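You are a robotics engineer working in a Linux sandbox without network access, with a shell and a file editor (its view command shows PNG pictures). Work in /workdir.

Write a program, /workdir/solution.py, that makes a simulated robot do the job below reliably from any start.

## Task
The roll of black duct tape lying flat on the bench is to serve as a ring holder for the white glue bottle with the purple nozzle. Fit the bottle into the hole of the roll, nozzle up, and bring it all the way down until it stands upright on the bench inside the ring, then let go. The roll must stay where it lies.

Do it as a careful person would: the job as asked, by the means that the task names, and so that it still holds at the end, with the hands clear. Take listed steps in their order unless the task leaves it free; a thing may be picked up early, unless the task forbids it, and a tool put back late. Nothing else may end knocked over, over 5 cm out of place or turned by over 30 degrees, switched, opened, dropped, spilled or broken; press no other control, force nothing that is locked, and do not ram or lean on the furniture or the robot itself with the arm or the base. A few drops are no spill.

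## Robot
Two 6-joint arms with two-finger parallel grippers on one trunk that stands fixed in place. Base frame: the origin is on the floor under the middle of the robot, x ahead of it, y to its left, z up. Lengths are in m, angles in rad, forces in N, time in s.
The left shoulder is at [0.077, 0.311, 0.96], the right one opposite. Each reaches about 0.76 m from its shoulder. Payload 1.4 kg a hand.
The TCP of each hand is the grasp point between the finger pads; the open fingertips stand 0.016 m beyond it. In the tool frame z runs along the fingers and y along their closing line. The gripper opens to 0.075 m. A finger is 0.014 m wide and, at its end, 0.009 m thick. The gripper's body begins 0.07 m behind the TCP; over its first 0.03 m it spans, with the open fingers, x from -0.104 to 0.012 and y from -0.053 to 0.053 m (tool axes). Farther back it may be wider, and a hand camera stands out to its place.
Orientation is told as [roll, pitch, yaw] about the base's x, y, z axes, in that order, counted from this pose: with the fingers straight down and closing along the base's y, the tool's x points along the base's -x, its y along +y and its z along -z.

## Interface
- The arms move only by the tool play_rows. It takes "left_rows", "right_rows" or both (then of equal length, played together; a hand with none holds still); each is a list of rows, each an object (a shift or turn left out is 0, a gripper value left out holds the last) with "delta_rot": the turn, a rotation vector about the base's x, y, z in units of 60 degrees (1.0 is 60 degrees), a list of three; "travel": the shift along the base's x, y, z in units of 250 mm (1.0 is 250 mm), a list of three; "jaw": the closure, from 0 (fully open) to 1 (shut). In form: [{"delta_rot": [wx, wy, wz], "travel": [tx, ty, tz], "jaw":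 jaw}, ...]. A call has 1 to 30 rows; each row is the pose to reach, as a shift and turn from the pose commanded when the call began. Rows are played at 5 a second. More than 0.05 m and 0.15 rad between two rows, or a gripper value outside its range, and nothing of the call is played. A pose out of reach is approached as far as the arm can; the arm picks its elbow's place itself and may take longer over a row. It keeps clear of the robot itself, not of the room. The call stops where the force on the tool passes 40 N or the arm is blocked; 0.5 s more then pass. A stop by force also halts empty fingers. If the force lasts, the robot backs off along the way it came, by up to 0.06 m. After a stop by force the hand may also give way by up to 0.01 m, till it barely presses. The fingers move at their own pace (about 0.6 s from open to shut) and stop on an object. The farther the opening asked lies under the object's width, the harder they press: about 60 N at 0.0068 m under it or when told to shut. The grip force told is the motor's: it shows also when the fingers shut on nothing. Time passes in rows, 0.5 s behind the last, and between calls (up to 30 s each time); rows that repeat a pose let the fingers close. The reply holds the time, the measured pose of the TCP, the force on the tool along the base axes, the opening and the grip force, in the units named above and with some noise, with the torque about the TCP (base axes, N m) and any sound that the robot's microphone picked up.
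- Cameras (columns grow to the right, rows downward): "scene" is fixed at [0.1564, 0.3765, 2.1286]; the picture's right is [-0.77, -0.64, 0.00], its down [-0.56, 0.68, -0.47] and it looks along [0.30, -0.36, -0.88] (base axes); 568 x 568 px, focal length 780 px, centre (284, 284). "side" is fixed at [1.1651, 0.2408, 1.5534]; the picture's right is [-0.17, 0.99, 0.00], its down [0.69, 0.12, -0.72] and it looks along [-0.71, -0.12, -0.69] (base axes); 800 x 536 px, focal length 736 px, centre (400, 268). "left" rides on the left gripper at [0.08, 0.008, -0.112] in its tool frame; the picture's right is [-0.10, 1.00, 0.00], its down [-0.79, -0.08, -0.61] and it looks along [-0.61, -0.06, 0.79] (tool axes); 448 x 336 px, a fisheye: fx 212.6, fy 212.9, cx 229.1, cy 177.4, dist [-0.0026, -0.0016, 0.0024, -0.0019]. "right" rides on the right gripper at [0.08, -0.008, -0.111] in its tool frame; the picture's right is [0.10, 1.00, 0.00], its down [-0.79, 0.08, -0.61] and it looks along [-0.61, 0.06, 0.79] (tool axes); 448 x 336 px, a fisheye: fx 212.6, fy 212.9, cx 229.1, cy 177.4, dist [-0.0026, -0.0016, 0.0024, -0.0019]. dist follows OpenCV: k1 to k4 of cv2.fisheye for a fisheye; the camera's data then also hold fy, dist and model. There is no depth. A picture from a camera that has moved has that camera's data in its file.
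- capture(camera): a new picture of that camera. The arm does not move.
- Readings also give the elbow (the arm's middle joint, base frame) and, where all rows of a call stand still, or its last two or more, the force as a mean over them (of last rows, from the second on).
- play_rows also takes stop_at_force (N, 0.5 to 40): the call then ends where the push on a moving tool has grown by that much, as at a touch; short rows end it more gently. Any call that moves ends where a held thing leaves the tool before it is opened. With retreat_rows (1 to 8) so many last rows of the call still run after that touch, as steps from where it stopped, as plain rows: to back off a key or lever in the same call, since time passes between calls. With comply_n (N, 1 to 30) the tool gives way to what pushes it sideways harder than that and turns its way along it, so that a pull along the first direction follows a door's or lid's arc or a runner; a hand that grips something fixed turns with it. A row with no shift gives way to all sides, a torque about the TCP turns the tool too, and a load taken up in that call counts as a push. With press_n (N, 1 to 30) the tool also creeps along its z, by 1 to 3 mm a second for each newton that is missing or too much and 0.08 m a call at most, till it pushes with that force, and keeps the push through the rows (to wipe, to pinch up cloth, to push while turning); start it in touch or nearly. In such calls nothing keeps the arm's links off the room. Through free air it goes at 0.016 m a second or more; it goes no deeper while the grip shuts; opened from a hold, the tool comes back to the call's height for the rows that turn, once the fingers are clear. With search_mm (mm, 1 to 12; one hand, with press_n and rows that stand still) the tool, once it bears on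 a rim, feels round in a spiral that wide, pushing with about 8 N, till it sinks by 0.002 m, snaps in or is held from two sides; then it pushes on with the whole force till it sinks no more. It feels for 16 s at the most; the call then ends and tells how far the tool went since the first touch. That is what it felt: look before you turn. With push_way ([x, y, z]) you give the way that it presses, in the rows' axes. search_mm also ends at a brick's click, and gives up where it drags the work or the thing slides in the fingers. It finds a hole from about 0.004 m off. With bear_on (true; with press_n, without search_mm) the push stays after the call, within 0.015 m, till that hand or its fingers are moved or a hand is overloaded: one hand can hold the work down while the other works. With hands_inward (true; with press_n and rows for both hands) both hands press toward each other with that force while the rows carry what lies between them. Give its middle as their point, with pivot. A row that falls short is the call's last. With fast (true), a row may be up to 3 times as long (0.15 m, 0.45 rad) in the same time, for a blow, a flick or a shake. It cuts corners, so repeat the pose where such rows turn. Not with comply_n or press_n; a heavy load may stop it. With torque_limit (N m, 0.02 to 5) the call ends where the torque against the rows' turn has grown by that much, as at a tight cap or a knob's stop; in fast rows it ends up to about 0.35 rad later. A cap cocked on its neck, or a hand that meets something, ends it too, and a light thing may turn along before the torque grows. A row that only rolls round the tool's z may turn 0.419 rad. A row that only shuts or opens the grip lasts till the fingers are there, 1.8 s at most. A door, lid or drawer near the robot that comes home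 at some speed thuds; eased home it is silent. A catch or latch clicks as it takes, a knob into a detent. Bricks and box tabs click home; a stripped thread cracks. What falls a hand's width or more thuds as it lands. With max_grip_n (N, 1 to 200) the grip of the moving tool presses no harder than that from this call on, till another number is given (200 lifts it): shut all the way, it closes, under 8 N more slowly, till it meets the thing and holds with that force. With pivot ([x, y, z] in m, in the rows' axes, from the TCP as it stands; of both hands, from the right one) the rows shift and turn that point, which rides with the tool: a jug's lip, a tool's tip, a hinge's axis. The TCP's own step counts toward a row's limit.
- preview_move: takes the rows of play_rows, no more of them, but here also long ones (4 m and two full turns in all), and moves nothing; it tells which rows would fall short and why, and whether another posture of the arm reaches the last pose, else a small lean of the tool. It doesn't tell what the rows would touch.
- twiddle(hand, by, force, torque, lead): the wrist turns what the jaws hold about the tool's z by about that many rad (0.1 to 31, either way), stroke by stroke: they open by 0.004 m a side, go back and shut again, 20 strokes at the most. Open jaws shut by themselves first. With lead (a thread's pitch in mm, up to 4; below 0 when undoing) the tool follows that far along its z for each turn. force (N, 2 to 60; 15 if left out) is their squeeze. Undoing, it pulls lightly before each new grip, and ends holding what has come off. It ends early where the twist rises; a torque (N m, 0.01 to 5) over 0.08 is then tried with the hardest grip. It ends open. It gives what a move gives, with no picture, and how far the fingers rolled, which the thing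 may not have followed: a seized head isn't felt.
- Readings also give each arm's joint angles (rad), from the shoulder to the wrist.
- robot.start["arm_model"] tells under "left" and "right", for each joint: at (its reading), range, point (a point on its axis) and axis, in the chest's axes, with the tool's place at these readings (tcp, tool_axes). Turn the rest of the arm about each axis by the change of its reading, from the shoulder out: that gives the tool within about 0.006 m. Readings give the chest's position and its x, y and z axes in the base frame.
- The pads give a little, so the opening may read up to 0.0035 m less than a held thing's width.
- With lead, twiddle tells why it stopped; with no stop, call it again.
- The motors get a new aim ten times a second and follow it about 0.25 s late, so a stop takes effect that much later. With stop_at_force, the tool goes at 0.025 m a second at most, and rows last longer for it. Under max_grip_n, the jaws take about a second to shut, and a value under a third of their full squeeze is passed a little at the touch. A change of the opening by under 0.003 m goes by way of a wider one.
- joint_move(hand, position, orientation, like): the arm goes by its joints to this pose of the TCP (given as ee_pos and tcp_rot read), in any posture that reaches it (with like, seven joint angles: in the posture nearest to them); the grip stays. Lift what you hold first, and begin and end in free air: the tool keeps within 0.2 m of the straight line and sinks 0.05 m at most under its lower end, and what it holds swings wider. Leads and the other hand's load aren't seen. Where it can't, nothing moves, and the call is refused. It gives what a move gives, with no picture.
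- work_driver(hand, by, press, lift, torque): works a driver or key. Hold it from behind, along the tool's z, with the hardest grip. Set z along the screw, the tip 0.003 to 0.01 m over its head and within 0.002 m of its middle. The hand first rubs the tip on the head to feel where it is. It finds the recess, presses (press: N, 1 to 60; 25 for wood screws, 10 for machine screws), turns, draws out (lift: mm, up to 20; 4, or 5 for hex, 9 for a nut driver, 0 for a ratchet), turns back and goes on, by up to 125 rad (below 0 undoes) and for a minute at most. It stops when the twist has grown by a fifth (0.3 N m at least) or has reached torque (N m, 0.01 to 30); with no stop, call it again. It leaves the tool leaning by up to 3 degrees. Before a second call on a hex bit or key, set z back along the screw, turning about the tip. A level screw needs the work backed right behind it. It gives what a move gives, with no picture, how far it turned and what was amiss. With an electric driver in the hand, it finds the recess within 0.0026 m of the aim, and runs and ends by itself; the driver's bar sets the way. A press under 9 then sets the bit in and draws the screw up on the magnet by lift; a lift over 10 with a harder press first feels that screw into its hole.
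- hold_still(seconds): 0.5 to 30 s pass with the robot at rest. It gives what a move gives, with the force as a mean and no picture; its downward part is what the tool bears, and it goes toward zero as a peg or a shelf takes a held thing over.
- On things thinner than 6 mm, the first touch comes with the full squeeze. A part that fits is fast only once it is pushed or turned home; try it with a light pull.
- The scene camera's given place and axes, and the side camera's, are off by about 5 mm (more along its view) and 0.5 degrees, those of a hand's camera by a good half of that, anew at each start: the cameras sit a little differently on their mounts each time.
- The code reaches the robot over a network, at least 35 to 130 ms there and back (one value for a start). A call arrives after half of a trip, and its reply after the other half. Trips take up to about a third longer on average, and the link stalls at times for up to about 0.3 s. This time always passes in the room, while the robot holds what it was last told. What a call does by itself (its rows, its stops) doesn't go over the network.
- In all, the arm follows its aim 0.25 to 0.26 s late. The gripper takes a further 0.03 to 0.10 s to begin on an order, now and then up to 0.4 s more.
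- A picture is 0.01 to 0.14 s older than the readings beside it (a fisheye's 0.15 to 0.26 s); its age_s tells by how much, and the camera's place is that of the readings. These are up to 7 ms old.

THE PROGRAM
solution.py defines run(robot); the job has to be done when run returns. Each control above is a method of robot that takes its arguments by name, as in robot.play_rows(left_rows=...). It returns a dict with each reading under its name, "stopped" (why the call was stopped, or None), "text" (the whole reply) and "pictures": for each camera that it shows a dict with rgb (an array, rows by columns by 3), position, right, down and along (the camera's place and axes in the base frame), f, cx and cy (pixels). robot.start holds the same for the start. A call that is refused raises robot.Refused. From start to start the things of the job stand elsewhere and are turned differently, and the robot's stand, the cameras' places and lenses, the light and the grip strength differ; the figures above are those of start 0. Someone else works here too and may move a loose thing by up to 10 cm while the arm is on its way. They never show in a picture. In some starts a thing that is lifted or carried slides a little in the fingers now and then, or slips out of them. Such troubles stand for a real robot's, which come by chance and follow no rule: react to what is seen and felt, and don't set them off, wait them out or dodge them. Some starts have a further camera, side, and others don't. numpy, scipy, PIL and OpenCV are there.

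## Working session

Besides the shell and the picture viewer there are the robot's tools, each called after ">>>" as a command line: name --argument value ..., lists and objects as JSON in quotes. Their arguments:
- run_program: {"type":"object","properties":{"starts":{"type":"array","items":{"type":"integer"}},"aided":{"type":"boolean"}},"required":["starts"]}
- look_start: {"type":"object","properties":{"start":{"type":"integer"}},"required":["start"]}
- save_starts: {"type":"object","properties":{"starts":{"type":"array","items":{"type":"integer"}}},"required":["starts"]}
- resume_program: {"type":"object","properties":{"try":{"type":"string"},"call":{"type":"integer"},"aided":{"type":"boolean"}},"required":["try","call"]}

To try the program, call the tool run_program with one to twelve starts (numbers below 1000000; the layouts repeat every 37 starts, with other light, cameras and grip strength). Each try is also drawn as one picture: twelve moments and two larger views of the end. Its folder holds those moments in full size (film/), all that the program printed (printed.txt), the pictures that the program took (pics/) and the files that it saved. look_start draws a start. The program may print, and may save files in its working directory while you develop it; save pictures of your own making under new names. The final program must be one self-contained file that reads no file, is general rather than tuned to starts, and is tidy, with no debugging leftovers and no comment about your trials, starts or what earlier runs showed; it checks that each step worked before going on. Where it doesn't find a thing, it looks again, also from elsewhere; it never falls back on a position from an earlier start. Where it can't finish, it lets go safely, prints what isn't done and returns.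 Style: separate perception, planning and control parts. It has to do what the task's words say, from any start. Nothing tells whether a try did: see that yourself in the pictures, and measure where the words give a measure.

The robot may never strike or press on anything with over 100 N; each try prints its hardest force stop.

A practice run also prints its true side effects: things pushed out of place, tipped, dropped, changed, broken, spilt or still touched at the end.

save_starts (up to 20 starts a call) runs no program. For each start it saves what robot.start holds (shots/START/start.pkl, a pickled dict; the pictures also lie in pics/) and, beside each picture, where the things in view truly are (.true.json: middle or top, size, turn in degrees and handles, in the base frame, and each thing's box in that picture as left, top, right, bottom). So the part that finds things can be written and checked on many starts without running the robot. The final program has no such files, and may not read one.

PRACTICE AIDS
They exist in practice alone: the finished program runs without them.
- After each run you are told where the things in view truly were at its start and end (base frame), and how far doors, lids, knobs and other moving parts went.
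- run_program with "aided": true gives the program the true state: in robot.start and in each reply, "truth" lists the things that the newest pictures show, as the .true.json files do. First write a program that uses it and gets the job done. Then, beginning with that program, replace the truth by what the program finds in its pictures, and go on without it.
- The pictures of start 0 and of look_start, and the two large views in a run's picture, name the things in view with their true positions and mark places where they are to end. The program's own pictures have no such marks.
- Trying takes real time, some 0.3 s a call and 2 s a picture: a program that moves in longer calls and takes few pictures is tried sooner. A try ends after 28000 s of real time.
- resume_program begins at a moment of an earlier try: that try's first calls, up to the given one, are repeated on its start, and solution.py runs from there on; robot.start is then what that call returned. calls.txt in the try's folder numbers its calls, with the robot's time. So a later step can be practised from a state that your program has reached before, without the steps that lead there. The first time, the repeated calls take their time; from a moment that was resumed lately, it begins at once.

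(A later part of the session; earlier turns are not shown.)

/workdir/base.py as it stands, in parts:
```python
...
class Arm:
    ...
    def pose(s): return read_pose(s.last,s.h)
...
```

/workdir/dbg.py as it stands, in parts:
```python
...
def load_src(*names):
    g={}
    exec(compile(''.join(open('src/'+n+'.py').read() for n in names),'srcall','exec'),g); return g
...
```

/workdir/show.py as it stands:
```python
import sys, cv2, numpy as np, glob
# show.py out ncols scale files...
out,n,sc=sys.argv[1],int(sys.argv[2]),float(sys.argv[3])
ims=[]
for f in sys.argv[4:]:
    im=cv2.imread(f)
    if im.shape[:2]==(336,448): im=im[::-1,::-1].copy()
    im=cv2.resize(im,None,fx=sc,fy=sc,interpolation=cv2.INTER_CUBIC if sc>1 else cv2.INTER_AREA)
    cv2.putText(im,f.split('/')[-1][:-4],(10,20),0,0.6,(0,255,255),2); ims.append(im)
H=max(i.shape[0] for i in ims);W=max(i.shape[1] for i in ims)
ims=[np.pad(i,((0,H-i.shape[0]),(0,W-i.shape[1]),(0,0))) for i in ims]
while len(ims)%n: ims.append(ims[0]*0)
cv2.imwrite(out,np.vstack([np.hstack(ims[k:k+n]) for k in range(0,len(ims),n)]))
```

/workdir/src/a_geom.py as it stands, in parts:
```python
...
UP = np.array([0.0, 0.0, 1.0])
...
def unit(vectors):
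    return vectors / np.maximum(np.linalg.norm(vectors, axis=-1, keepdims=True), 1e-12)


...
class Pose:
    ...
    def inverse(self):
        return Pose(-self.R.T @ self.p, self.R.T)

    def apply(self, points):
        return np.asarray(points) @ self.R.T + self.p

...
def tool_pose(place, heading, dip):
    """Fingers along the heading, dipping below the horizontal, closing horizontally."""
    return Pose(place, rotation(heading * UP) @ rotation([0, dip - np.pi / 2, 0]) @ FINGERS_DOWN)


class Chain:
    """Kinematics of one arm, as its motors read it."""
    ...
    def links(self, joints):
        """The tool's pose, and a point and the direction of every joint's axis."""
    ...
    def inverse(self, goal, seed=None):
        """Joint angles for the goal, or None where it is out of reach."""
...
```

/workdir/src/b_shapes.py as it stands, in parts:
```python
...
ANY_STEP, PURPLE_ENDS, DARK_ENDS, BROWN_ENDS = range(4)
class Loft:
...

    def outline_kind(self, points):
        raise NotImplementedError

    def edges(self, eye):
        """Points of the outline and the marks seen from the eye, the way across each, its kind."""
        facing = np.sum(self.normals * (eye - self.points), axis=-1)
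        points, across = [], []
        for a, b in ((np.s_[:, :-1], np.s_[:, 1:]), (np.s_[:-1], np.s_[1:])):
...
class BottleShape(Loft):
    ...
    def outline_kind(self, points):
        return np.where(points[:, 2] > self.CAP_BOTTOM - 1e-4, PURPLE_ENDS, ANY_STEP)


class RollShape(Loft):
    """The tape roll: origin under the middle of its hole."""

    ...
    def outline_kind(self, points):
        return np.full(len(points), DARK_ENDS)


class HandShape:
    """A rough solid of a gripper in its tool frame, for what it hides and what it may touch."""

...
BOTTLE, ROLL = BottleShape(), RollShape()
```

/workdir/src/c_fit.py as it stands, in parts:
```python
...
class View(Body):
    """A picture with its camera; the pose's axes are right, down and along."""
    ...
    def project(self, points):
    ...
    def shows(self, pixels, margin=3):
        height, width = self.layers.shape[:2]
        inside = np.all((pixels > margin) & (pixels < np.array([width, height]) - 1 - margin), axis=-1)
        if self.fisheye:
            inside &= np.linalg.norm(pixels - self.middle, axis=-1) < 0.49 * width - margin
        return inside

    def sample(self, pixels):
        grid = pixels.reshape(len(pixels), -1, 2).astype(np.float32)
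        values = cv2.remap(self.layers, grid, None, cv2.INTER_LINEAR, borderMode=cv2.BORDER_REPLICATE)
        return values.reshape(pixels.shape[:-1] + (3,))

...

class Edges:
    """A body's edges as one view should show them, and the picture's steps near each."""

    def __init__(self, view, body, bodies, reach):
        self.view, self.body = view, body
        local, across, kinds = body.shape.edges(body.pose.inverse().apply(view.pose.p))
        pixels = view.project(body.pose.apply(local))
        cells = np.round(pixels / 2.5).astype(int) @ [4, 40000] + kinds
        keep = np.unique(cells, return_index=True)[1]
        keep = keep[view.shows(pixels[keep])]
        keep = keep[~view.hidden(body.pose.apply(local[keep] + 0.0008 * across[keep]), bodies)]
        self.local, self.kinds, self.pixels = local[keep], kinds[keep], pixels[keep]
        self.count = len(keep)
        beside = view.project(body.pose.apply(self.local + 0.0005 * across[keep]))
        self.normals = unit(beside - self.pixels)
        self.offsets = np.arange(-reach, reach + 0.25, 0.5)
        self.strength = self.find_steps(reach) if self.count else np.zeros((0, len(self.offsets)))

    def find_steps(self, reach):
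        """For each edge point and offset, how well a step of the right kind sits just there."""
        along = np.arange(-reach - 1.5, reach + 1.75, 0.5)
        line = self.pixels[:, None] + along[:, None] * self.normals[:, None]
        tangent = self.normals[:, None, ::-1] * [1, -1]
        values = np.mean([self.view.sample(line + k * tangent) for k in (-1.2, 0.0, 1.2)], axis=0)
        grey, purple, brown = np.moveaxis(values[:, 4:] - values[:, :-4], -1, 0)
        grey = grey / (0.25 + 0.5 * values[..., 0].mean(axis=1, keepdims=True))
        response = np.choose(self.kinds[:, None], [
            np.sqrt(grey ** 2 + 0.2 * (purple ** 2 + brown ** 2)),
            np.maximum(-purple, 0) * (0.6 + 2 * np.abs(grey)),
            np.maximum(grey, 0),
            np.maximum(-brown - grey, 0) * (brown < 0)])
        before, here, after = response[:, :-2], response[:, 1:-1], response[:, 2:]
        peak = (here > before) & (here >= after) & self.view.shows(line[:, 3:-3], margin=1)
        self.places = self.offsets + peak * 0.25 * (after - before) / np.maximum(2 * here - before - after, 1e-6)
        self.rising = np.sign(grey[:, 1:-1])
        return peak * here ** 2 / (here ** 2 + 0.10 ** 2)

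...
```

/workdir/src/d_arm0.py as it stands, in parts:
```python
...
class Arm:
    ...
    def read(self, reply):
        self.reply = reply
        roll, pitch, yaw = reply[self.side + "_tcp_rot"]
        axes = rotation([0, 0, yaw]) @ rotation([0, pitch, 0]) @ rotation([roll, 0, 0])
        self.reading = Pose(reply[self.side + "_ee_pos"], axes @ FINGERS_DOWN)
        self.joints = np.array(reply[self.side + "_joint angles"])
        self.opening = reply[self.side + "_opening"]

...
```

```bash
cd /workdir && for s in 9 22; do echo == $s; cat runs/007_start$s/printed.txt; awk '{print}' runs/007_start$s/trace.txt | cut -c1-110 | head -22; done; for s in 2 10 11 18; do cat runs/007_start$s/printed.txt; done; cat runs/006_*/printed.txt | cut -c1-150 | grep -v align | head -70
```

```text
== 9
  attempt 0 cap False F 33.7 op 0.0411->0.0411 slid -6 at 13.3s lift 0.032
  attempt 0 cap False F 33.7 op 0.0411->0.0411 slid -6 at 21.7s lift 0.062
attempt 0 cap False F 33.7 op 0.0411 held 26.7s
attempt 1 cap False F 33.1 op 0.0409 held 26.9s
attempt 2 cap False F 33.6 op 0.0411 held 26.5s
0.0 begin op 0.0749 F 0.0 tcp [0.2496 0.4772 1.0003] ([0.686, 0.209, 0.887], 156.0, 0) 
4.4 near op 0.0749 F 0.1 tcp [0.6214 0.2384 0.8879] ([0.686, 0.209, 0.887], 156.0, 0) 
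9.0 shut op 0.0411 F 33.7 tcp [0.6901 0.2068 0.8812] ([0.687, 0.21, 0.888], 157.0, 0) 
10.0 carry op 0.0411 F 33.7 tcp [0.6915 0.2068 0.8866] ([0.688, 0.211, 0.89], 157.0, 1) 
10.8 carry op 0.0411 F 33.7 tcp [0.6911 0.2082 0.8945] ([0.687, 0.21, 0.898], 157.0, 1) 
11.6 carry op 0.0411 F 33.6 tcp [0.6901 0.2068 0.8925] ([0.686, 0.211, 0.897], 157.0, 1) 
12.4 carry op 0.0411 F 33.1 tcp [0.6907 0.2066 0.8939] ([0.687, 0.21, 0.898], 157.0, 1) 
13.2 carry op 0.0411 F 33.7 tcp [0.6912 0.2081 0.8937] ([0.687, 0.21, 0.898], 157.0, 0) 
14.1 carry op 0.0411 F 33.8 tcp [0.6953 0.2158 0.8978] ([0.691, 0.216, 0.903], 157.0, 1) 
14.9 carry op 0.0411 F 34.0 tcp [0.6987 0.2154 0.896 ] ([0.695, 0.216, 0.901], 157.0, 1) 
15.7 carry op 0.0411 F 33.8 tcp [0.7018 0.211  0.8964] ([0.698, 0.215, 0.899], 157.0, 1) 
16.7 carry op 0.0411 F 33.4 tcp [0.7053 0.2003 0.8974] ([0.702, 0.205, 0.9], 156.0, 0) 
17.5 carry op 0.0411 F 32.7 tcp [0.707  0.1982 0.8961] ([0.703, 0.202, 0.899], 156.0, 0) 
18.3 carry op 0.0411 F 33.1 tcp [0.7104 0.2021 0.8977] ([0.706, 0.203, 0.9], 156.0, 1) 
19.3 carry op 0.0411 F 33.4 tcp [0.714  0.2136 0.8991] ([0.71, 0.214, 0.901], 156.0, 1) 
20.1 carry op 0.0411 F 32.8 tcp [0.7158 0.2168 0.8972] ([0.712, 0.217, 0.899], 156.0, 1) 
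21.1 carry op 0.0411 F 33.8 tcp [0.7173 0.2276 0.9059] ([0.713, 0.229, 0.907], 156.0, 1) 
22.3 carry op 0.0411 F 33.9 tcp [0.7162 0.2067 0.9184] ([0.712, 0.211, 0.919], 156.0, 0) 
23.5 carry op 0.0411 F 33.4 tcp [0.715  0.227  0.9267] ([0.711, 0.228, 0.927], 156.0, 1) 
24.7 carry op 0.0411 F 33.6 tcp [0.7147 0.2071 0.9377] ([0.711, 0.211, 0.939], 156.0, 0) 
25.9 carry op 0.0411 F 33.5 tcp [0.7161 0.2287 0.9451] ([0.712, 0.23, 0.946], 156.0, 0) 
27.1 carry op 0.0411 F 33.3 tcp [0.7141 0.2057 0.9445] ([0.71, 0.21, 0.947], 156.0, 1) 
== 22
  attempt 0 cap True F 35.0 op 0.029->0.0292 slid -6 at 17.4s lift 0.062
attempt 0 cap True F 35.0 op 0.0292 held 27.5s
  attempt 1 cap True F 35.0 op 0.0289->0.0111 slid -37 at 1.7s lift 0.006
attempt 1 cap True F 35.0 op 0.0111 dropped 5.0s
  attempt 2 cap True F 34.7 op 0.0292->0.0292 slid -9 at 12.5s lift 0.022
attempt 2 cap True F 34.7 op 0.0292 held 27.6s
0.0 begin op 0.0752 F 0.1 tcp [0.2814 0.1786 1.001 ] ([0.65, 0.193, 0.887], -91.0, 0) 
4.0 near op 0.0752 F 0.1 tcp [0.5813 0.2061 0.9439] ([0.65, 0.193, 0.887], -91.0, 0) 
9.3 shut op 0.029 F 35.0 tcp [0.6552 0.1914 0.9393] ([0.65, 0.194, 0.888], -91.0, 1) 
10.3 carry op 0.029 F 35.0 tcp [0.6557 0.1914 0.944 ] ([0.65, 0.194, 0.89], -91.0, 1) 
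11.1 carry op 0.029 F 34.8 tcp [0.657  0.191  0.9563] ([0.652, 0.194, 0.902], -91.0, 1) 
12.0 carry op 0.029 F 35.1 tcp [0.6556 0.1916 0.9521] ([0.65, 0.194, 0.9], -91.0, 1) 
12.8 carry op 0.029 F 35.0 tcp [0.6556 0.191  0.9529] ([0.65, 0.194, 0.9], -91.0, 1) 
13.7 carry op 0.029 F 34.8 tcp [0.6555 0.1911 0.9524] ([0.65, 0.194, 0.9], -91.0, 1) 
14.5 carry op 0.029 F 35.2 tcp [0.6595 0.1987 0.9521] ([0.654, 0.2, 0.899], -91.0, 1) 
15.3 carry op 0.029 F 35.1 tcp [0.6626 0.1992 0.9536] ([0.657, 0.201, 0.901], -91.0, 1) 
16.1 carry op 0.029 F 34.8 tcp [0.6661 0.1947 0.9542] ([0.661, 0.199, 0.902], -90.0, 1) 
17.2 carry op 0.029 F 35.1 tcp [0.6683 0.1834 0.9541] ([0.664, 0.188, 0.901], -91.0, 1) 
18.0 carry op 0.029 F 34.2 tcp [0.6715 0.1828 0.9535] ([0.667, 0.188, 0.901], -91.0, 1) 
18.9 carry op 0.029 F 34.8 tcp [0.6747 0.1865 0.9543] ([0.669, 0.188, 0.902], -91.0, 1) 
19.9 carry op 0.029 F 35.1 tcp [0.6783 0.1973 0.956 ] ([0.673, 0.199, 0.903], -90.0, 1) 
20.7 carry op 0.029 F 34.3 tcp [0.6806 0.201  0.9541] ([0.675, 0.203, 0.901], -90.0, 1) 
21.8 carry op 0.029 F 34.8 tcp [0.6803 0.2111 0.9583] ([0.674, 0.213, 0.904], -91.0, 1) 
23.0 carry op 0.029 F 34.9 tcp [0.6809 0.1901 0.9755] ([0.676, 0.195, 0.921], -91.0, 1) 
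24.2 carry op 0.029 F 34.5 tcp [0.68   0.2118 0.9842] ([0.674, 0.213, 0.931], -90.0, 1) 
25.5 carry op 0.029 F 34.7 tcp [0.6803 0.1911 0.9947] ([0.676, 0.196, 0.942], -91.0, 1) 
26.7 carry op 0.0292 F 35.2 tcp [0.6806 0.2113 1.0057] ([0.675, 0.214, 0.948], -92.0, 0) 
27.9 carry op 0.0289 F 34.2 tcp [0.6808 0.1915 1.0048] ([0.675, 0.196, 0.945], -92.0, 0) 
attempt 0 cap True F 39.5 op 0.0284 held 28.2s
attempt 1 cap True F 40.6 op 0.0281 held 28.3s
attempt 2 cap True F 40.5 op 0.0289 held 28.0s
attempt 0 cap False F 58.7 op 0.0414 held 26.1s
attempt 1 cap False F 58.5 op 0.0408 held 26.0s
attempt 2 cap False F 58.9 op 0.0406 held 26.1s
attempt 0 cap False F 35.0 op 0.0408 held 28.8s
attempt 1 cap False F 34.9 op 0.0408 held 28.1s
attempt 2 cap False F 34.8 op 0.041 held 28.1s
attempt 0 cap False F 53.2 op 0.041 held 25.8s
attempt 1 cap False F 53.1 op 0.0411 held 26.5s
attempt 2 cap False F 52.7 op 0.0409 held 26.2s
9.4 shut op 0.0425 tcp [0.5871 0.1196 0.8863] ([0.582, 0.127, 0.888], 29.0, 2) 
11.0 lift op 0.0425 tcp [0.5878 0.1194 0.9014] ([0.582, 0.127, 0.901], 29.0, 2) 
12.6 carry op 0.0425 tcp [0.5947 0.0461 0.8982] ([0.589, 0.054, 0.898], 23.0, 2) 
13.6 up op 0.0425 tcp [0.5945 0.0479 0.9181] ([0.59, 0.054, 0.918], 24.0, 2) 
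14.4 up op 0.0425 tcp [0.5951 0.0473 0.9345] ([0.59, 0.054, 0.935], 24.0, 2) 
15.1 up op 0.0425 tcp [0.5931 0.047  0.9499] ([0.589, 0.053, 0.95], 23.0, 2) 
27.2 down op 0.0425 tcp [ 0.6099 -0.0568  0.886 ] ([0.607, -0.052, 0.888], 15.0, 2) 
28.0 unloaded op 0.0425 tcp [ 0.6098 -0.0572  0.8858] ([0.607, -0.052, 0.888], 15.0, 2) 
29.3 open op 0.0751 tcp [ 0.6098 -0.0572  0.8856] ([0.609, -0.054, 0.887], 15.0, 0) 
31.3 back op 0.0751 tcp [ 0.5282 -0.095   0.9177] ([0.609, -0.054, 0.887], 15.0, 0) 
9.4 shut op 0.0436 tcp [0.6227 0.1411 0.8855] ([0.622, 0.144, 0.888], -153.0, 1) 
11.6 lift op 0.0289 tcp [0.6285 0.1469 0.933 ] ([0.621, 0.144, 0.888], -148.0, 0) 
13.8 carry op 0.0289 tcp [0.6616 0.0465 0.933 ] ([0.652, 0.047, 0.888], -155.0, 1) 
14.8 up op 0.0289 tcp [0.6598 0.0436 0.9325] ([0.65, 0.043, 0.888], -156.0, 1) 
15.8 up op 0.0289 tcp [0.6542 0.036  0.9354] ([0.642, 0.034, 0.889], -156.0, 4) 
16.6 up op 0.0289 tcp [0.6534 0.0363 0.9519] ([0.641, 0.034, 0.906], -156.0, 4) 
36.1 down op 0.0286 tcp [ 0.7052 -0.0515  0.9853] ([0.697, -0.053, 0.938], -166.0, 1) 
36.9 unloaded op 0.0286 tcp [ 0.705  -0.0501  0.9868] ([0.697, -0.053, 0.938], -166.0, 1) 
38.3 open op 0.0748 tcp [ 0.7045 -0.0496  0.9867] ([0.698, -0.036, 0.933], -150.0, 11) 
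40.3 back op 0.0748 tcp [ 0.6195 -0.0829  1.0181] ([0.679, 0.06, 0.821], 176.0, 90) 
8.9 shut op 0.0438 tcp [0.6152 0.1172 0.8869] ([0.615, 0.121, 0.888], -157.0, 1) 
10.4 lift op 0.0443 tcp [0.6211 0.1217 0.9181] ([0.613, 0.122, 0.887], -151.0, 0) 
12.2 carry op 0.0327 tcp [0.6115 0.0623 0.9199] ([0.603, 0.063, 0.888], -155.0, 1) 
13.2 up op 0.0327 tcp [0.6079 0.0591 0.9211] ([0.598, 0.059, 0.888], -155.0, 2) 
14.0 up op 0.0327 tcp [0.6073 0.0579 0.9346] ([0.597, 0.058, 0.902], -155.0, 3) 
14.7 up op 0.0327 tcp [0.6072 0.0575 0.9526] ([0.597, 0.057, 0.92], -155.0, 3) 
32.8 down op 0.032 tcp [ 0.6179 -0.0344  0.9649] ([0.609, -0.034, 0.936], -161.0, 4) 
33.6 unloaded op 0.032 tcp [ 0.6179 -0.0335  0.9664] ([0.609, -0.034, 0.936], -161.0, 4) 
35.1 open op 0.0751 tcp [ 0.617  -0.0342  0.9634] ([0.603, 0.022, 0.887], -132.0, 0) 
37.1 back op 0.0751 tcp [ 0.5361 -0.0715  0.9935] ([0.603, 0.022, 0.887], -132.0, 0) 
9.8 shut op 0.0441 tcp [0.6248 0.14   0.8871] ([0.622, 0.143, 0.888], -155.0, 1) 
11.4 lift op 0.0441 tcp [0.6259 0.1403 0.9031] ([0.623, 0.143, 0.902], -155.0, 1) 
13.6 carry op 0.0441 tcp [0.6535 0.0356 0.8987] ([0.651, 0.038, 0.898], -163.0, 1) 
14.6 up op 0.0441 tcp [0.6542 0.0363 0.9179] ([0.651, 0.038, 0.918], -163.0, 1) 
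15.4 up op 0.0441 tcp [0.6546 0.0364 0.9351] ([0.652, 0.039, 0.935], -163.0, 1) 
16.2 up op 0.0441 tcp [0.6543 0.0361 0.9509] ([0.652, 0.038, 0.95], -163.0, 1) 
28.5 down op 0.0441 tcp [ 0.6865 -0.0592  0.8864] ([0.684, -0.059, 0.888], -171.0, 1) 
29.5 unloaded op 0.0441 tcp [ 0.6855 -0.059   0.8857] ([0.683, -0.059, 0.888], -171.0, 1) 
30.9 open op 0.075 tcp [ 0.6856 -0.0593  0.8858] ([0.684, -0.06, 0.887], -171.0, 0) 
32.9 back op 0.075 tcp [ 0.6016 -0.0924  0.9166] ([0.684, -0.06, 0.887], -171.0, 0) 
9.4 shut op 0.0422 tcp [0.5858 0.1201 0.8859] ([0.581, 0.127, 0.888], 29.0, 1) 
10.9 lift op 0.0422 tcp [0.5869 0.1198 0.902 ] ([0.581, 0.127, 0.901], 29.0, 1) 
12.6 carry op 0.0425 tcp [0.5923 0.0462 0.9002] ([0.587, 0.055, 0.9], 25.0, 1) 
13.6 up op 0.0425 tcp [0.5926 0.0465 0.9173] ([0.587, 0.055, 0.917], 25.0, 1) 
14.4 up op 0.0425 tcp [0.5926 0.0475 0.9346] ([0.588, 0.055, 0.934], 25.0, 1) 
15.1 up op 0.0425 tcp [0.593  0.0474 0.9508] ([0.588, 0.055, 0.951], 25.0, 1) 
27.4 down op 0.0417 tcp [ 0.6089 -0.0581  0.8859] ([0.606, -0.052, 0.888], 17.0, 0) 
28.1 unloaded op 0.0417 tcp [ 0.6085 -0.058   0.8855] ([0.606, -0.052, 0.888], 17.0, 0) 
29.5 open op 0.0749 tcp [ 0.6085 -0.0578  0.8854] ([0.606, -0.052, 0.887], 17.0, 0) 
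31.5 back op 0.0749 tcp [ 0.5261 -0.0951  0.9168] ([0.606, -0.052, 0.887], 17.0, 0) 
9.3 shut op 0.0437 tcp [0.6162 0.1169 0.8882] ([0.614, 0.12, 0.888], -157.0, 0) 
10.9 lift op 0.0437 tcp [0.6175 0.1179 0.9012] ([0.615, 0.12, 0.898], -157.0, 0) 
12.5 carry op 0.0309 tcp [0.6172 0.067  0.9419] ([0.614, 0.084, 0.889], -151.0, 12) 
13.7 up op 0.0309 tcp [0.6138 0.0649 0.9424] ([0.611, 0.079, 0.889], -151.0, 11) 
14.7 up op 0.0309 tcp [0.6086 0.0589 0.9444] ([0.603, 0.072, 0.889], -152.0, 11) 
15.5 up op 0.0309 tcp [0.6071 0.0576 0.952 ] ([0.6, 0.07, 0.896], -152.0, 12) 
34.9 down op 0.0294 tcp [ 0.61   -0.0416  0.9874] ([0.608, -0.034, 0.939], -163.0, 7) 
35.7 unloaded op 0.0294 tcp [ 0.6096 -0.0405  0.9891] ([0.608, -0.034, 0.939], -164.0, 7) 
37.2 open op 0.075 tcp [ 0.6088 -0.0392  0.9885] ([0.6, -0.021, 0.937], -162.0, 4) 
39.4 back op 0.075 tcp [ 0.5256 -0.0807  1.017 ] ([0.355, -0.03, 0.021], -180.0, 90) thud, thud
```

```bash
cd /workdir && python - <<'E'
from dbg import *
globals().update(load_src('a_geom','b_shapes','c_fit'))
s=pickle.load(open('shots/0/start.pkl','rb'))
print([k for k in s], [k for k in s['pictures']['left'] if k!='rgb'], [k for k in s['pictures']['scene'] if k!='rgb'])
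for side in('left','right'):
    c=Chain(s,side); print(c.limits.T); print(c.home)
c=Chain(s,'right')
q=c.inverse(tool_pose([0.7,-0.3,0.885],0,0.4)); print(q)
p,P,A=c.links(q); print(P,A); print(p.inverse().apply(P))
import time; t=time.time()
for k in range(20): c.inverse(tool_pose([0.7,-0.3,0.885],0,0.4))
print((time.time()-t)/20); t=time.time()
for k in range(20): c.inverse(tool_pose([0.9,-0.3,0.885],0,0.4))
print((time.time()-t)/20)
E
ls runs/005_start27 runs/005_start27/film runs/005_start27/pics
```

```text
['stopped', 'text', 't', 'left_ee_pos', 'left_tcp_rot', 'left_wrist_force', 'left_ft_torque', 'left_opening', 'left_finger_force', 'left_joint angles', 'left_elbow', 'right_ee_pos', 'right_tcp_rot', 'right_wrist_force', 'right_ft_torque', 'right_opening', 'right_finger_force', 'right_joint angles', 'right_elbow', 'chest position', 'chest axes', 'pictures', 'arm_model'] ['position', 'right', 'down', 'along', 'f', 'cx', 'cy', 'fy', 'dist', 'model', 'age_s'] ['position', 'right', 'down', 'along', 'f', 'cx', 'cy', 'age_s']
[[-2.5831 -1.5359  0.      0.0349 -1.5359  0.0349 -2.0595]
 [ 3.0194  2.0595  0.      3.0543  1.5359  3.1067  2.0595]]
[-0.588   0.0763  0.      1.6706  1.3921  1.5828 -0.5828]
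[[-2.5831 -1.5359  0.      0.0349 -1.5359  0.0349 -2.0595]
 [ 3.0194  2.0595  0.      3.0543  1.5359  3.1067  2.0595]]
[0.7233 0.2002 0.     1.5141 1.4151 1.5712 0.7219]
[ 0.      0.8252  0.      1.481  -0.3356  1.5708 -0.0001]
[[ 0.06   -0.3     0.9191]
 [ 0.08   -0.3     0.96  ]
 [ 0.08   -0.3     0.96  ]
 [ 0.2739 -0.3     1.1391]
 [ 0.4959 -0.3     1.0191]
 [ 0.5794 -0.3     1.0267]
 [ 0.5965 -0.3     0.9766]] [[ 0.      0.      1.    ]
 [ 0.      1.      0.    ]
 [ 0.      0.      0.    ]
 [ 0.      1.      0.    ]
 [ 0.      1.      0.    ]
 [-0.3894 -0.0001 -0.921 ]
 [ 0.9211 -0.     -0.3894]]
[[ 0.2178 -0.     -0.6028]
 [ 0.1723  0.     -0.6002]
 [ 0.1723  0.     -0.6002]
 [-0.0681  0.     -0.4914]
 [-0.0441  0.     -0.2402]
 [-0.0836 -0.     -0.1662]
 [-0.044  -0.     -0.131 ]]
0.004194450378417969
0.026126492023468017
runs/005_start27:
calls.txt
film.png
log.pkl
pics
printed.txt
solution.py

runs/005_start27/pics:
000_left.json
000_left.png
000_right.json
000_right.png
000_scene.json
000_scene.png
000_side.json
000_side.png
002_left.json
002_left.png
004_left.json
004_left.png
007_left.json
007_left.png
009_left.json
009_left.png
011_left.json
011_left.png
013_left.json
013_left.png
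015_left.json
015_left.png
018_left.json
018_left.png
022_right.json
022_right.png
024_right.json
024_right.png
026_right.json
026_right.png
028_right.json
028_right.png
031_right.json
031_right.png
033_right.json
033_right.png
035_right.json
035_right.png
038_right.json
038_right.png
040_right.json
040_right.png
041_side.json
041_side.png
043_right.json
043_right.png
044_side.json
044_side.png
101_right.json
101_right.png
105_right.json
105_right.png
108_right.json
108_right.png
112_right.json
112_right.png
136_right.json
136_right.png
137_side.json
137_side.png
139_right.json
139_right.png
140_side.json
140_side.png
143_left.json
143_left.png
145_left.json
145_left.png
146_side.json
146_side.png
147_scene.json
147_scene.pngls: cannot access 'runs/005_start27/film': No such file or directory
```

```bash
cd /workdir && python show.py v/a.png 3 1.4 runs/005_start27/pics/{136_right,139_right,143_left,145_left,146_side,147_scene}.png
```

```text
(no output)
```

View /workdir/v/a.png

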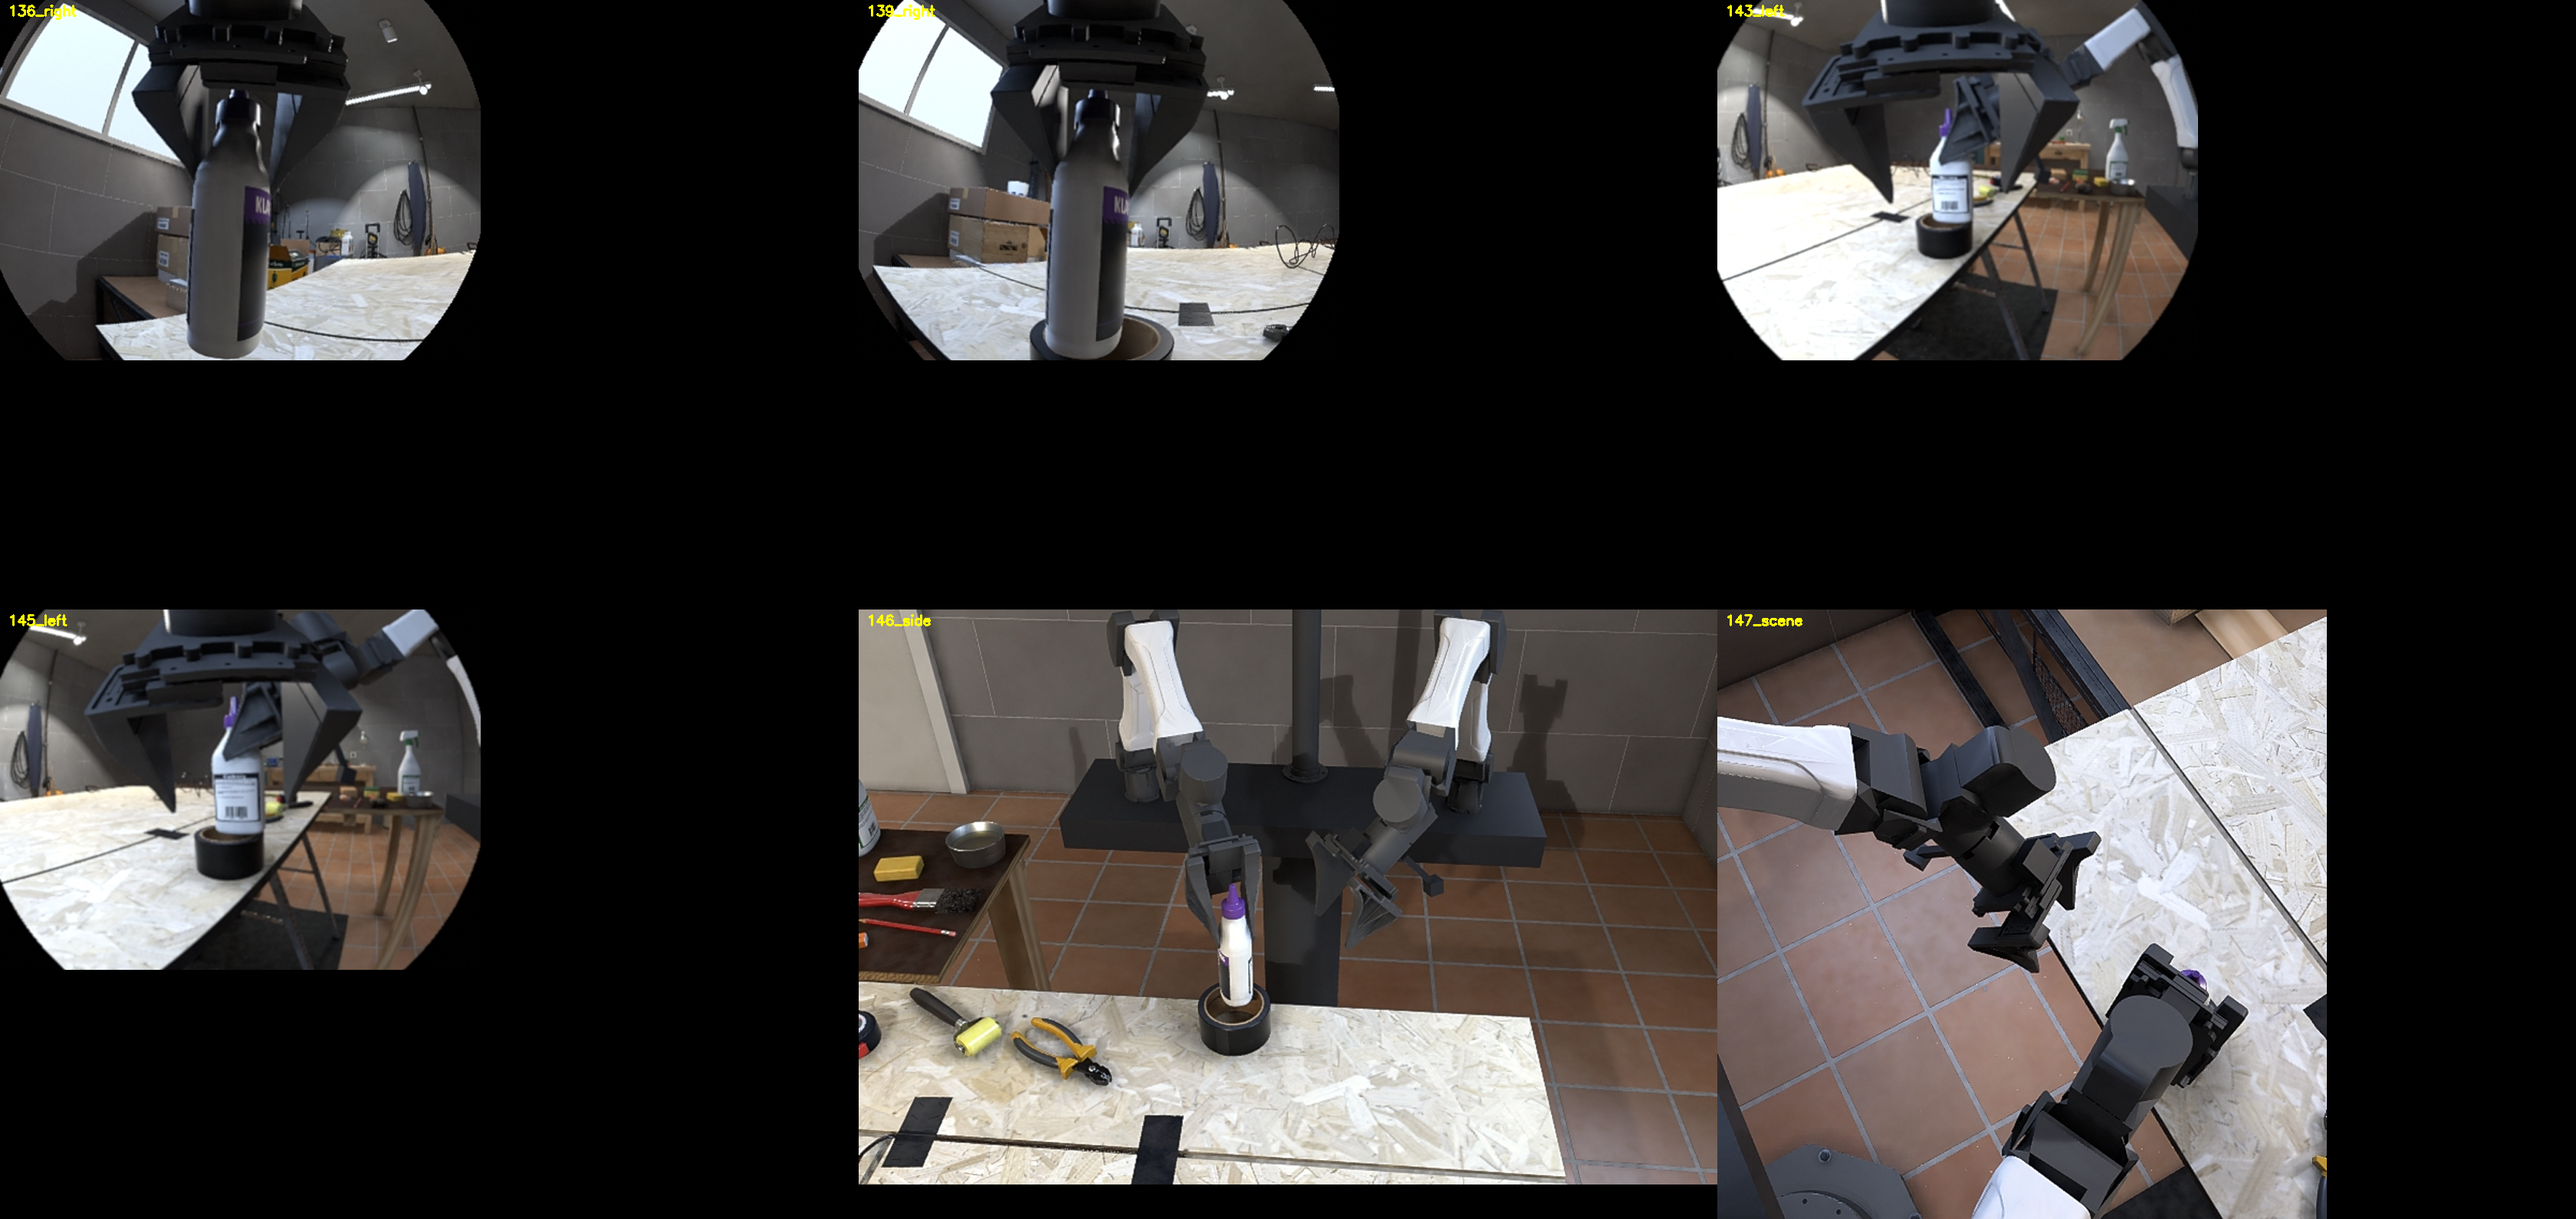

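```bash
cd /workdir && python - <<'E'
s=open('src/c_fit.py').read()
old=s[s.index("        grey, purple, brown = np.moveaxis(values[:, 4:]"):s.index("        before, here, after =")]
new='''        brightness = values[..., 0].mean(axis=1, keepdims=True)
        response = step_height(values[:, 4:] - values[:, :-4], brightness, self.kinds[:, None])
'''
s=s.replace(old,new)
s=s.replace("        self.rising = np.sign(grey[:, 1:-1])\n","")
s=s.replace('''class Edges:
''','''def step_height(change, brightness, kinds):
    """How much a change of a view's layers across an edge looks like that kind of edge."""
    grey, purple, brown = np.moveaxis(change, -1, 0)
    grey = grey / (0.25 + 0.5 * brightness)
    return np.choose(kinds, [
        np.sqrt(grey ** 2 + 0.2 * (purple ** 2 + brown ** 2)),
        np.maximum(-purple, 0) * (0.6 + 2 * np.abs(grey)),
        np.maximum(grey, 0),
        np.maximum(-brown - grey, 0) * (brown < 0)])


class Edges:
''')
s=s.replace('''        self.local, self.kinds, self.pixels = local[keep], kinds[keep], pixels[keep]
''','''        self.local, self.across, self.kinds, self.pixels = local[keep], across[keep], kinds[keep], pixels[keep]
''').replace("0.0005 * across[keep]))\n        self.normals","0.0005 * self.across))\n        self.normals")
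open('src/c_fit.py','w').write(s)
E
cat > src/d_find.py <<'E'


# ----------------------------------------------------------------------------
# Perception: searching the pictures
# ----------------------------------------------------------------------------

BENCH = 0.80
WORK_AREA = np.mgrid[0.34:0.96:0.007, -0.56:0.56:0.007, BENCH:BENCH + 0.5].reshape(3, -1).T


def rate(view, points, across, kinds, width):
    """For each trial placing of edge points (first axis), how well the picture steps across them."""
    pixels = view.project(points)
    normals = unit(view.project(points + 0.0005 * across) - pixels)
    inner, outer = view.sample(pixels - width * normals), view.sample(pixels + width * normals)
    height = step_height(outer - inner, 0.5 * (inner + outer)[..., 0], kinds)
    return np.mean(view.shows(pixels) * height ** 2 / (height ** 2 + 0.25 ** 2), axis=-1)


def peaks(trials, scores, apart, count):
    """The best few trials that differ from each other by more than apart."""
    scores, best = np.array(scores), []
    while len(best) < count and scores.size and scores.max() > 0:
        best.append(trials[np.argmax(scores)])
        scores[np.linalg.norm(trials - best[-1], axis=1) <= apart] = 0
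    return best


def thinned(count, most):
    return np.linspace(0, count - 1, min(count, most)).astype(int)


def likely_places(view, shape):
    """Places on the bench where the round part of the shape matches the picture best."""
    places = WORK_AREA[view.shows(view.project(WORK_AREA + shape.centre), margin=0)]
    if not len(places):
        return []
    sight = places - view.pose.p
    distance = np.median(np.linalg.norm(sight[:, :2], axis=1))
    points, across, kinds = shape.edges(np.array([-distance, 0, view.pose.p[2] - BENCH]))
    keep = np.flatnonzero(shape.is_round(kinds))
    keep = keep[thinned(len(keep), 70)]
    forward = unit(sight * [1, 1, 0])
    axes = np.stack([forward, np.cross(UP, forward), UP + 0 * forward], axis=1)
    scores = rate(view, points[keep] @ axes + places[:, None], across[keep] @ axes, kinds[keep], 2.5)
    return peaks(places, scores, 0.025, 4)
E
python - <<'E'
s=open('/workdir/src/b_shapes.py').read()
s=s.replace('''    def outline_kind(self, points):
        raise NotImplementedError
''','''    def outline_kind(self, points):
        raise NotImplementedError

    def is_round(self, kinds):
        """Which edges look the same from every side."""
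        raise NotImplementedError
''').replace('''PURPLE_ENDS, ANY_STEP)
''','''PURPLE_ENDS, ANY_STEP)

    def is_round(self, kinds):
        return kinds == PURPLE_ENDS
''').replace('''        return np.full(len(points), DARK_ENDS)
''','''        return np.full(len(points), DARK_ENDS)

    def is_round(self, kinds):
        return np.full(len(kinds), True)
''')
open('/workdir/src/b_shapes.py','w').write(s)
E
cat > t_find.py <<'E'
from dbg import *
import time,sys
globals().update(load_src('a_geom','b_shapes','c_fit','d_find'))
def truth(d):
    th={}
    for f in glob.glob(d+'/pics/*.true.json'):
        for t in json.load(open(f))['things']: th[t['name']]=t
    return th['glue bottle'],th['duct tape roll']
if __name__=='__main__':
  for k in range(28):
    d=f'shots/{k}'; s=pickle.load(open(d+'/start.pkl','rb')); b,r=truth(d); out=f'{k:2d}'
    for cam in('scene','side'):
        v=View(s['pictures'][cam]); t=time.time()
        for sh,tr in((BOTTLE,b),(ROLL,r)):
            P=likely_places(v,sh); e=[np.linalg.norm(p[:2]-tr['centre'][:2]) for p in P]
            i=int(np.argmin(e)); out+=f' | {i} {e[i]*1000:3.0f}'
    print(out,round(time.time()-t,1))
E
python t_find.py
```

```text
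 0 | 0  11 | 0  12 | 0   4 | 0   3 0.9
 1 | 2  13 | 0  14 | 0   7 | 0   2 0.8
 2 | 0   7 | 0   9 | 0  10 | 0  17 0.5
 3 | 0   4 | 0   5 | 0   9 | 0   6 0.8
 4 | 0   8 | 0  10 | 0   3 | 0   4 0.6
 5 | 0   9 | 0   6 | 0   9 | 0   1 1.0
 6 | 0   8 | 0   8 | 0  11 | 0   3 0.7
 7 | 0  16 | 0  17 | 2  15 | 2  12 0.5
 8 | 1  14 | 2   9 | 0   9 | 0   7 0.7
 9 | 0   4 | 0   8 | 0   7 | 0   3 0.7
10 | 0   6 | 0   6 | 0   4 | 0   2 0.5
11 | 0   4 | 0   6 | 0   4 | 0   1 0.6
12 | 0   2 | 0   5 | 0   2 | 0   2 0.5
13 | 0  10 | 0   9 | 0  11 | 0   3 0.9
14 | 0  10 | 0  12 | 0   4 | 0   4 0.7
15 | 0   4 | 0   5 | 0   4 | 0   2 0.8
16 | 0  11 | 0  11 | 0   2 | 0   2 0.9
17 | 0   5 | 0   4 | 0   2 | 0   3 1.1
18 | 0   7 | 0  10 | 0   3 | 0   1 0.6
19 | 0   4 | 0   9 | 0  12 | 0   9 0.6
20 | 0  13 | 0  10 | 0   7 | 0   7 1.2
21 | 1  16 | 0  14 | 0  13 | 0  12 1.0
22 | 0   4 | 0   4 | 0   4 | 0  10 0.6
23 | 0   5 | 0   7 | 0   5 | 0   9 0.6
24 | 0   6 | 0  12 | 0   4 | 0   4 0.9
25 | 0  11 | 0  12 | 0  11 | 0   9 0.6
26 | 0   7 | 0  10 | 0   1 | 0   4 0.6
27 | 0   8 | 0   9 | 0   8 | 0   7 1.0
```

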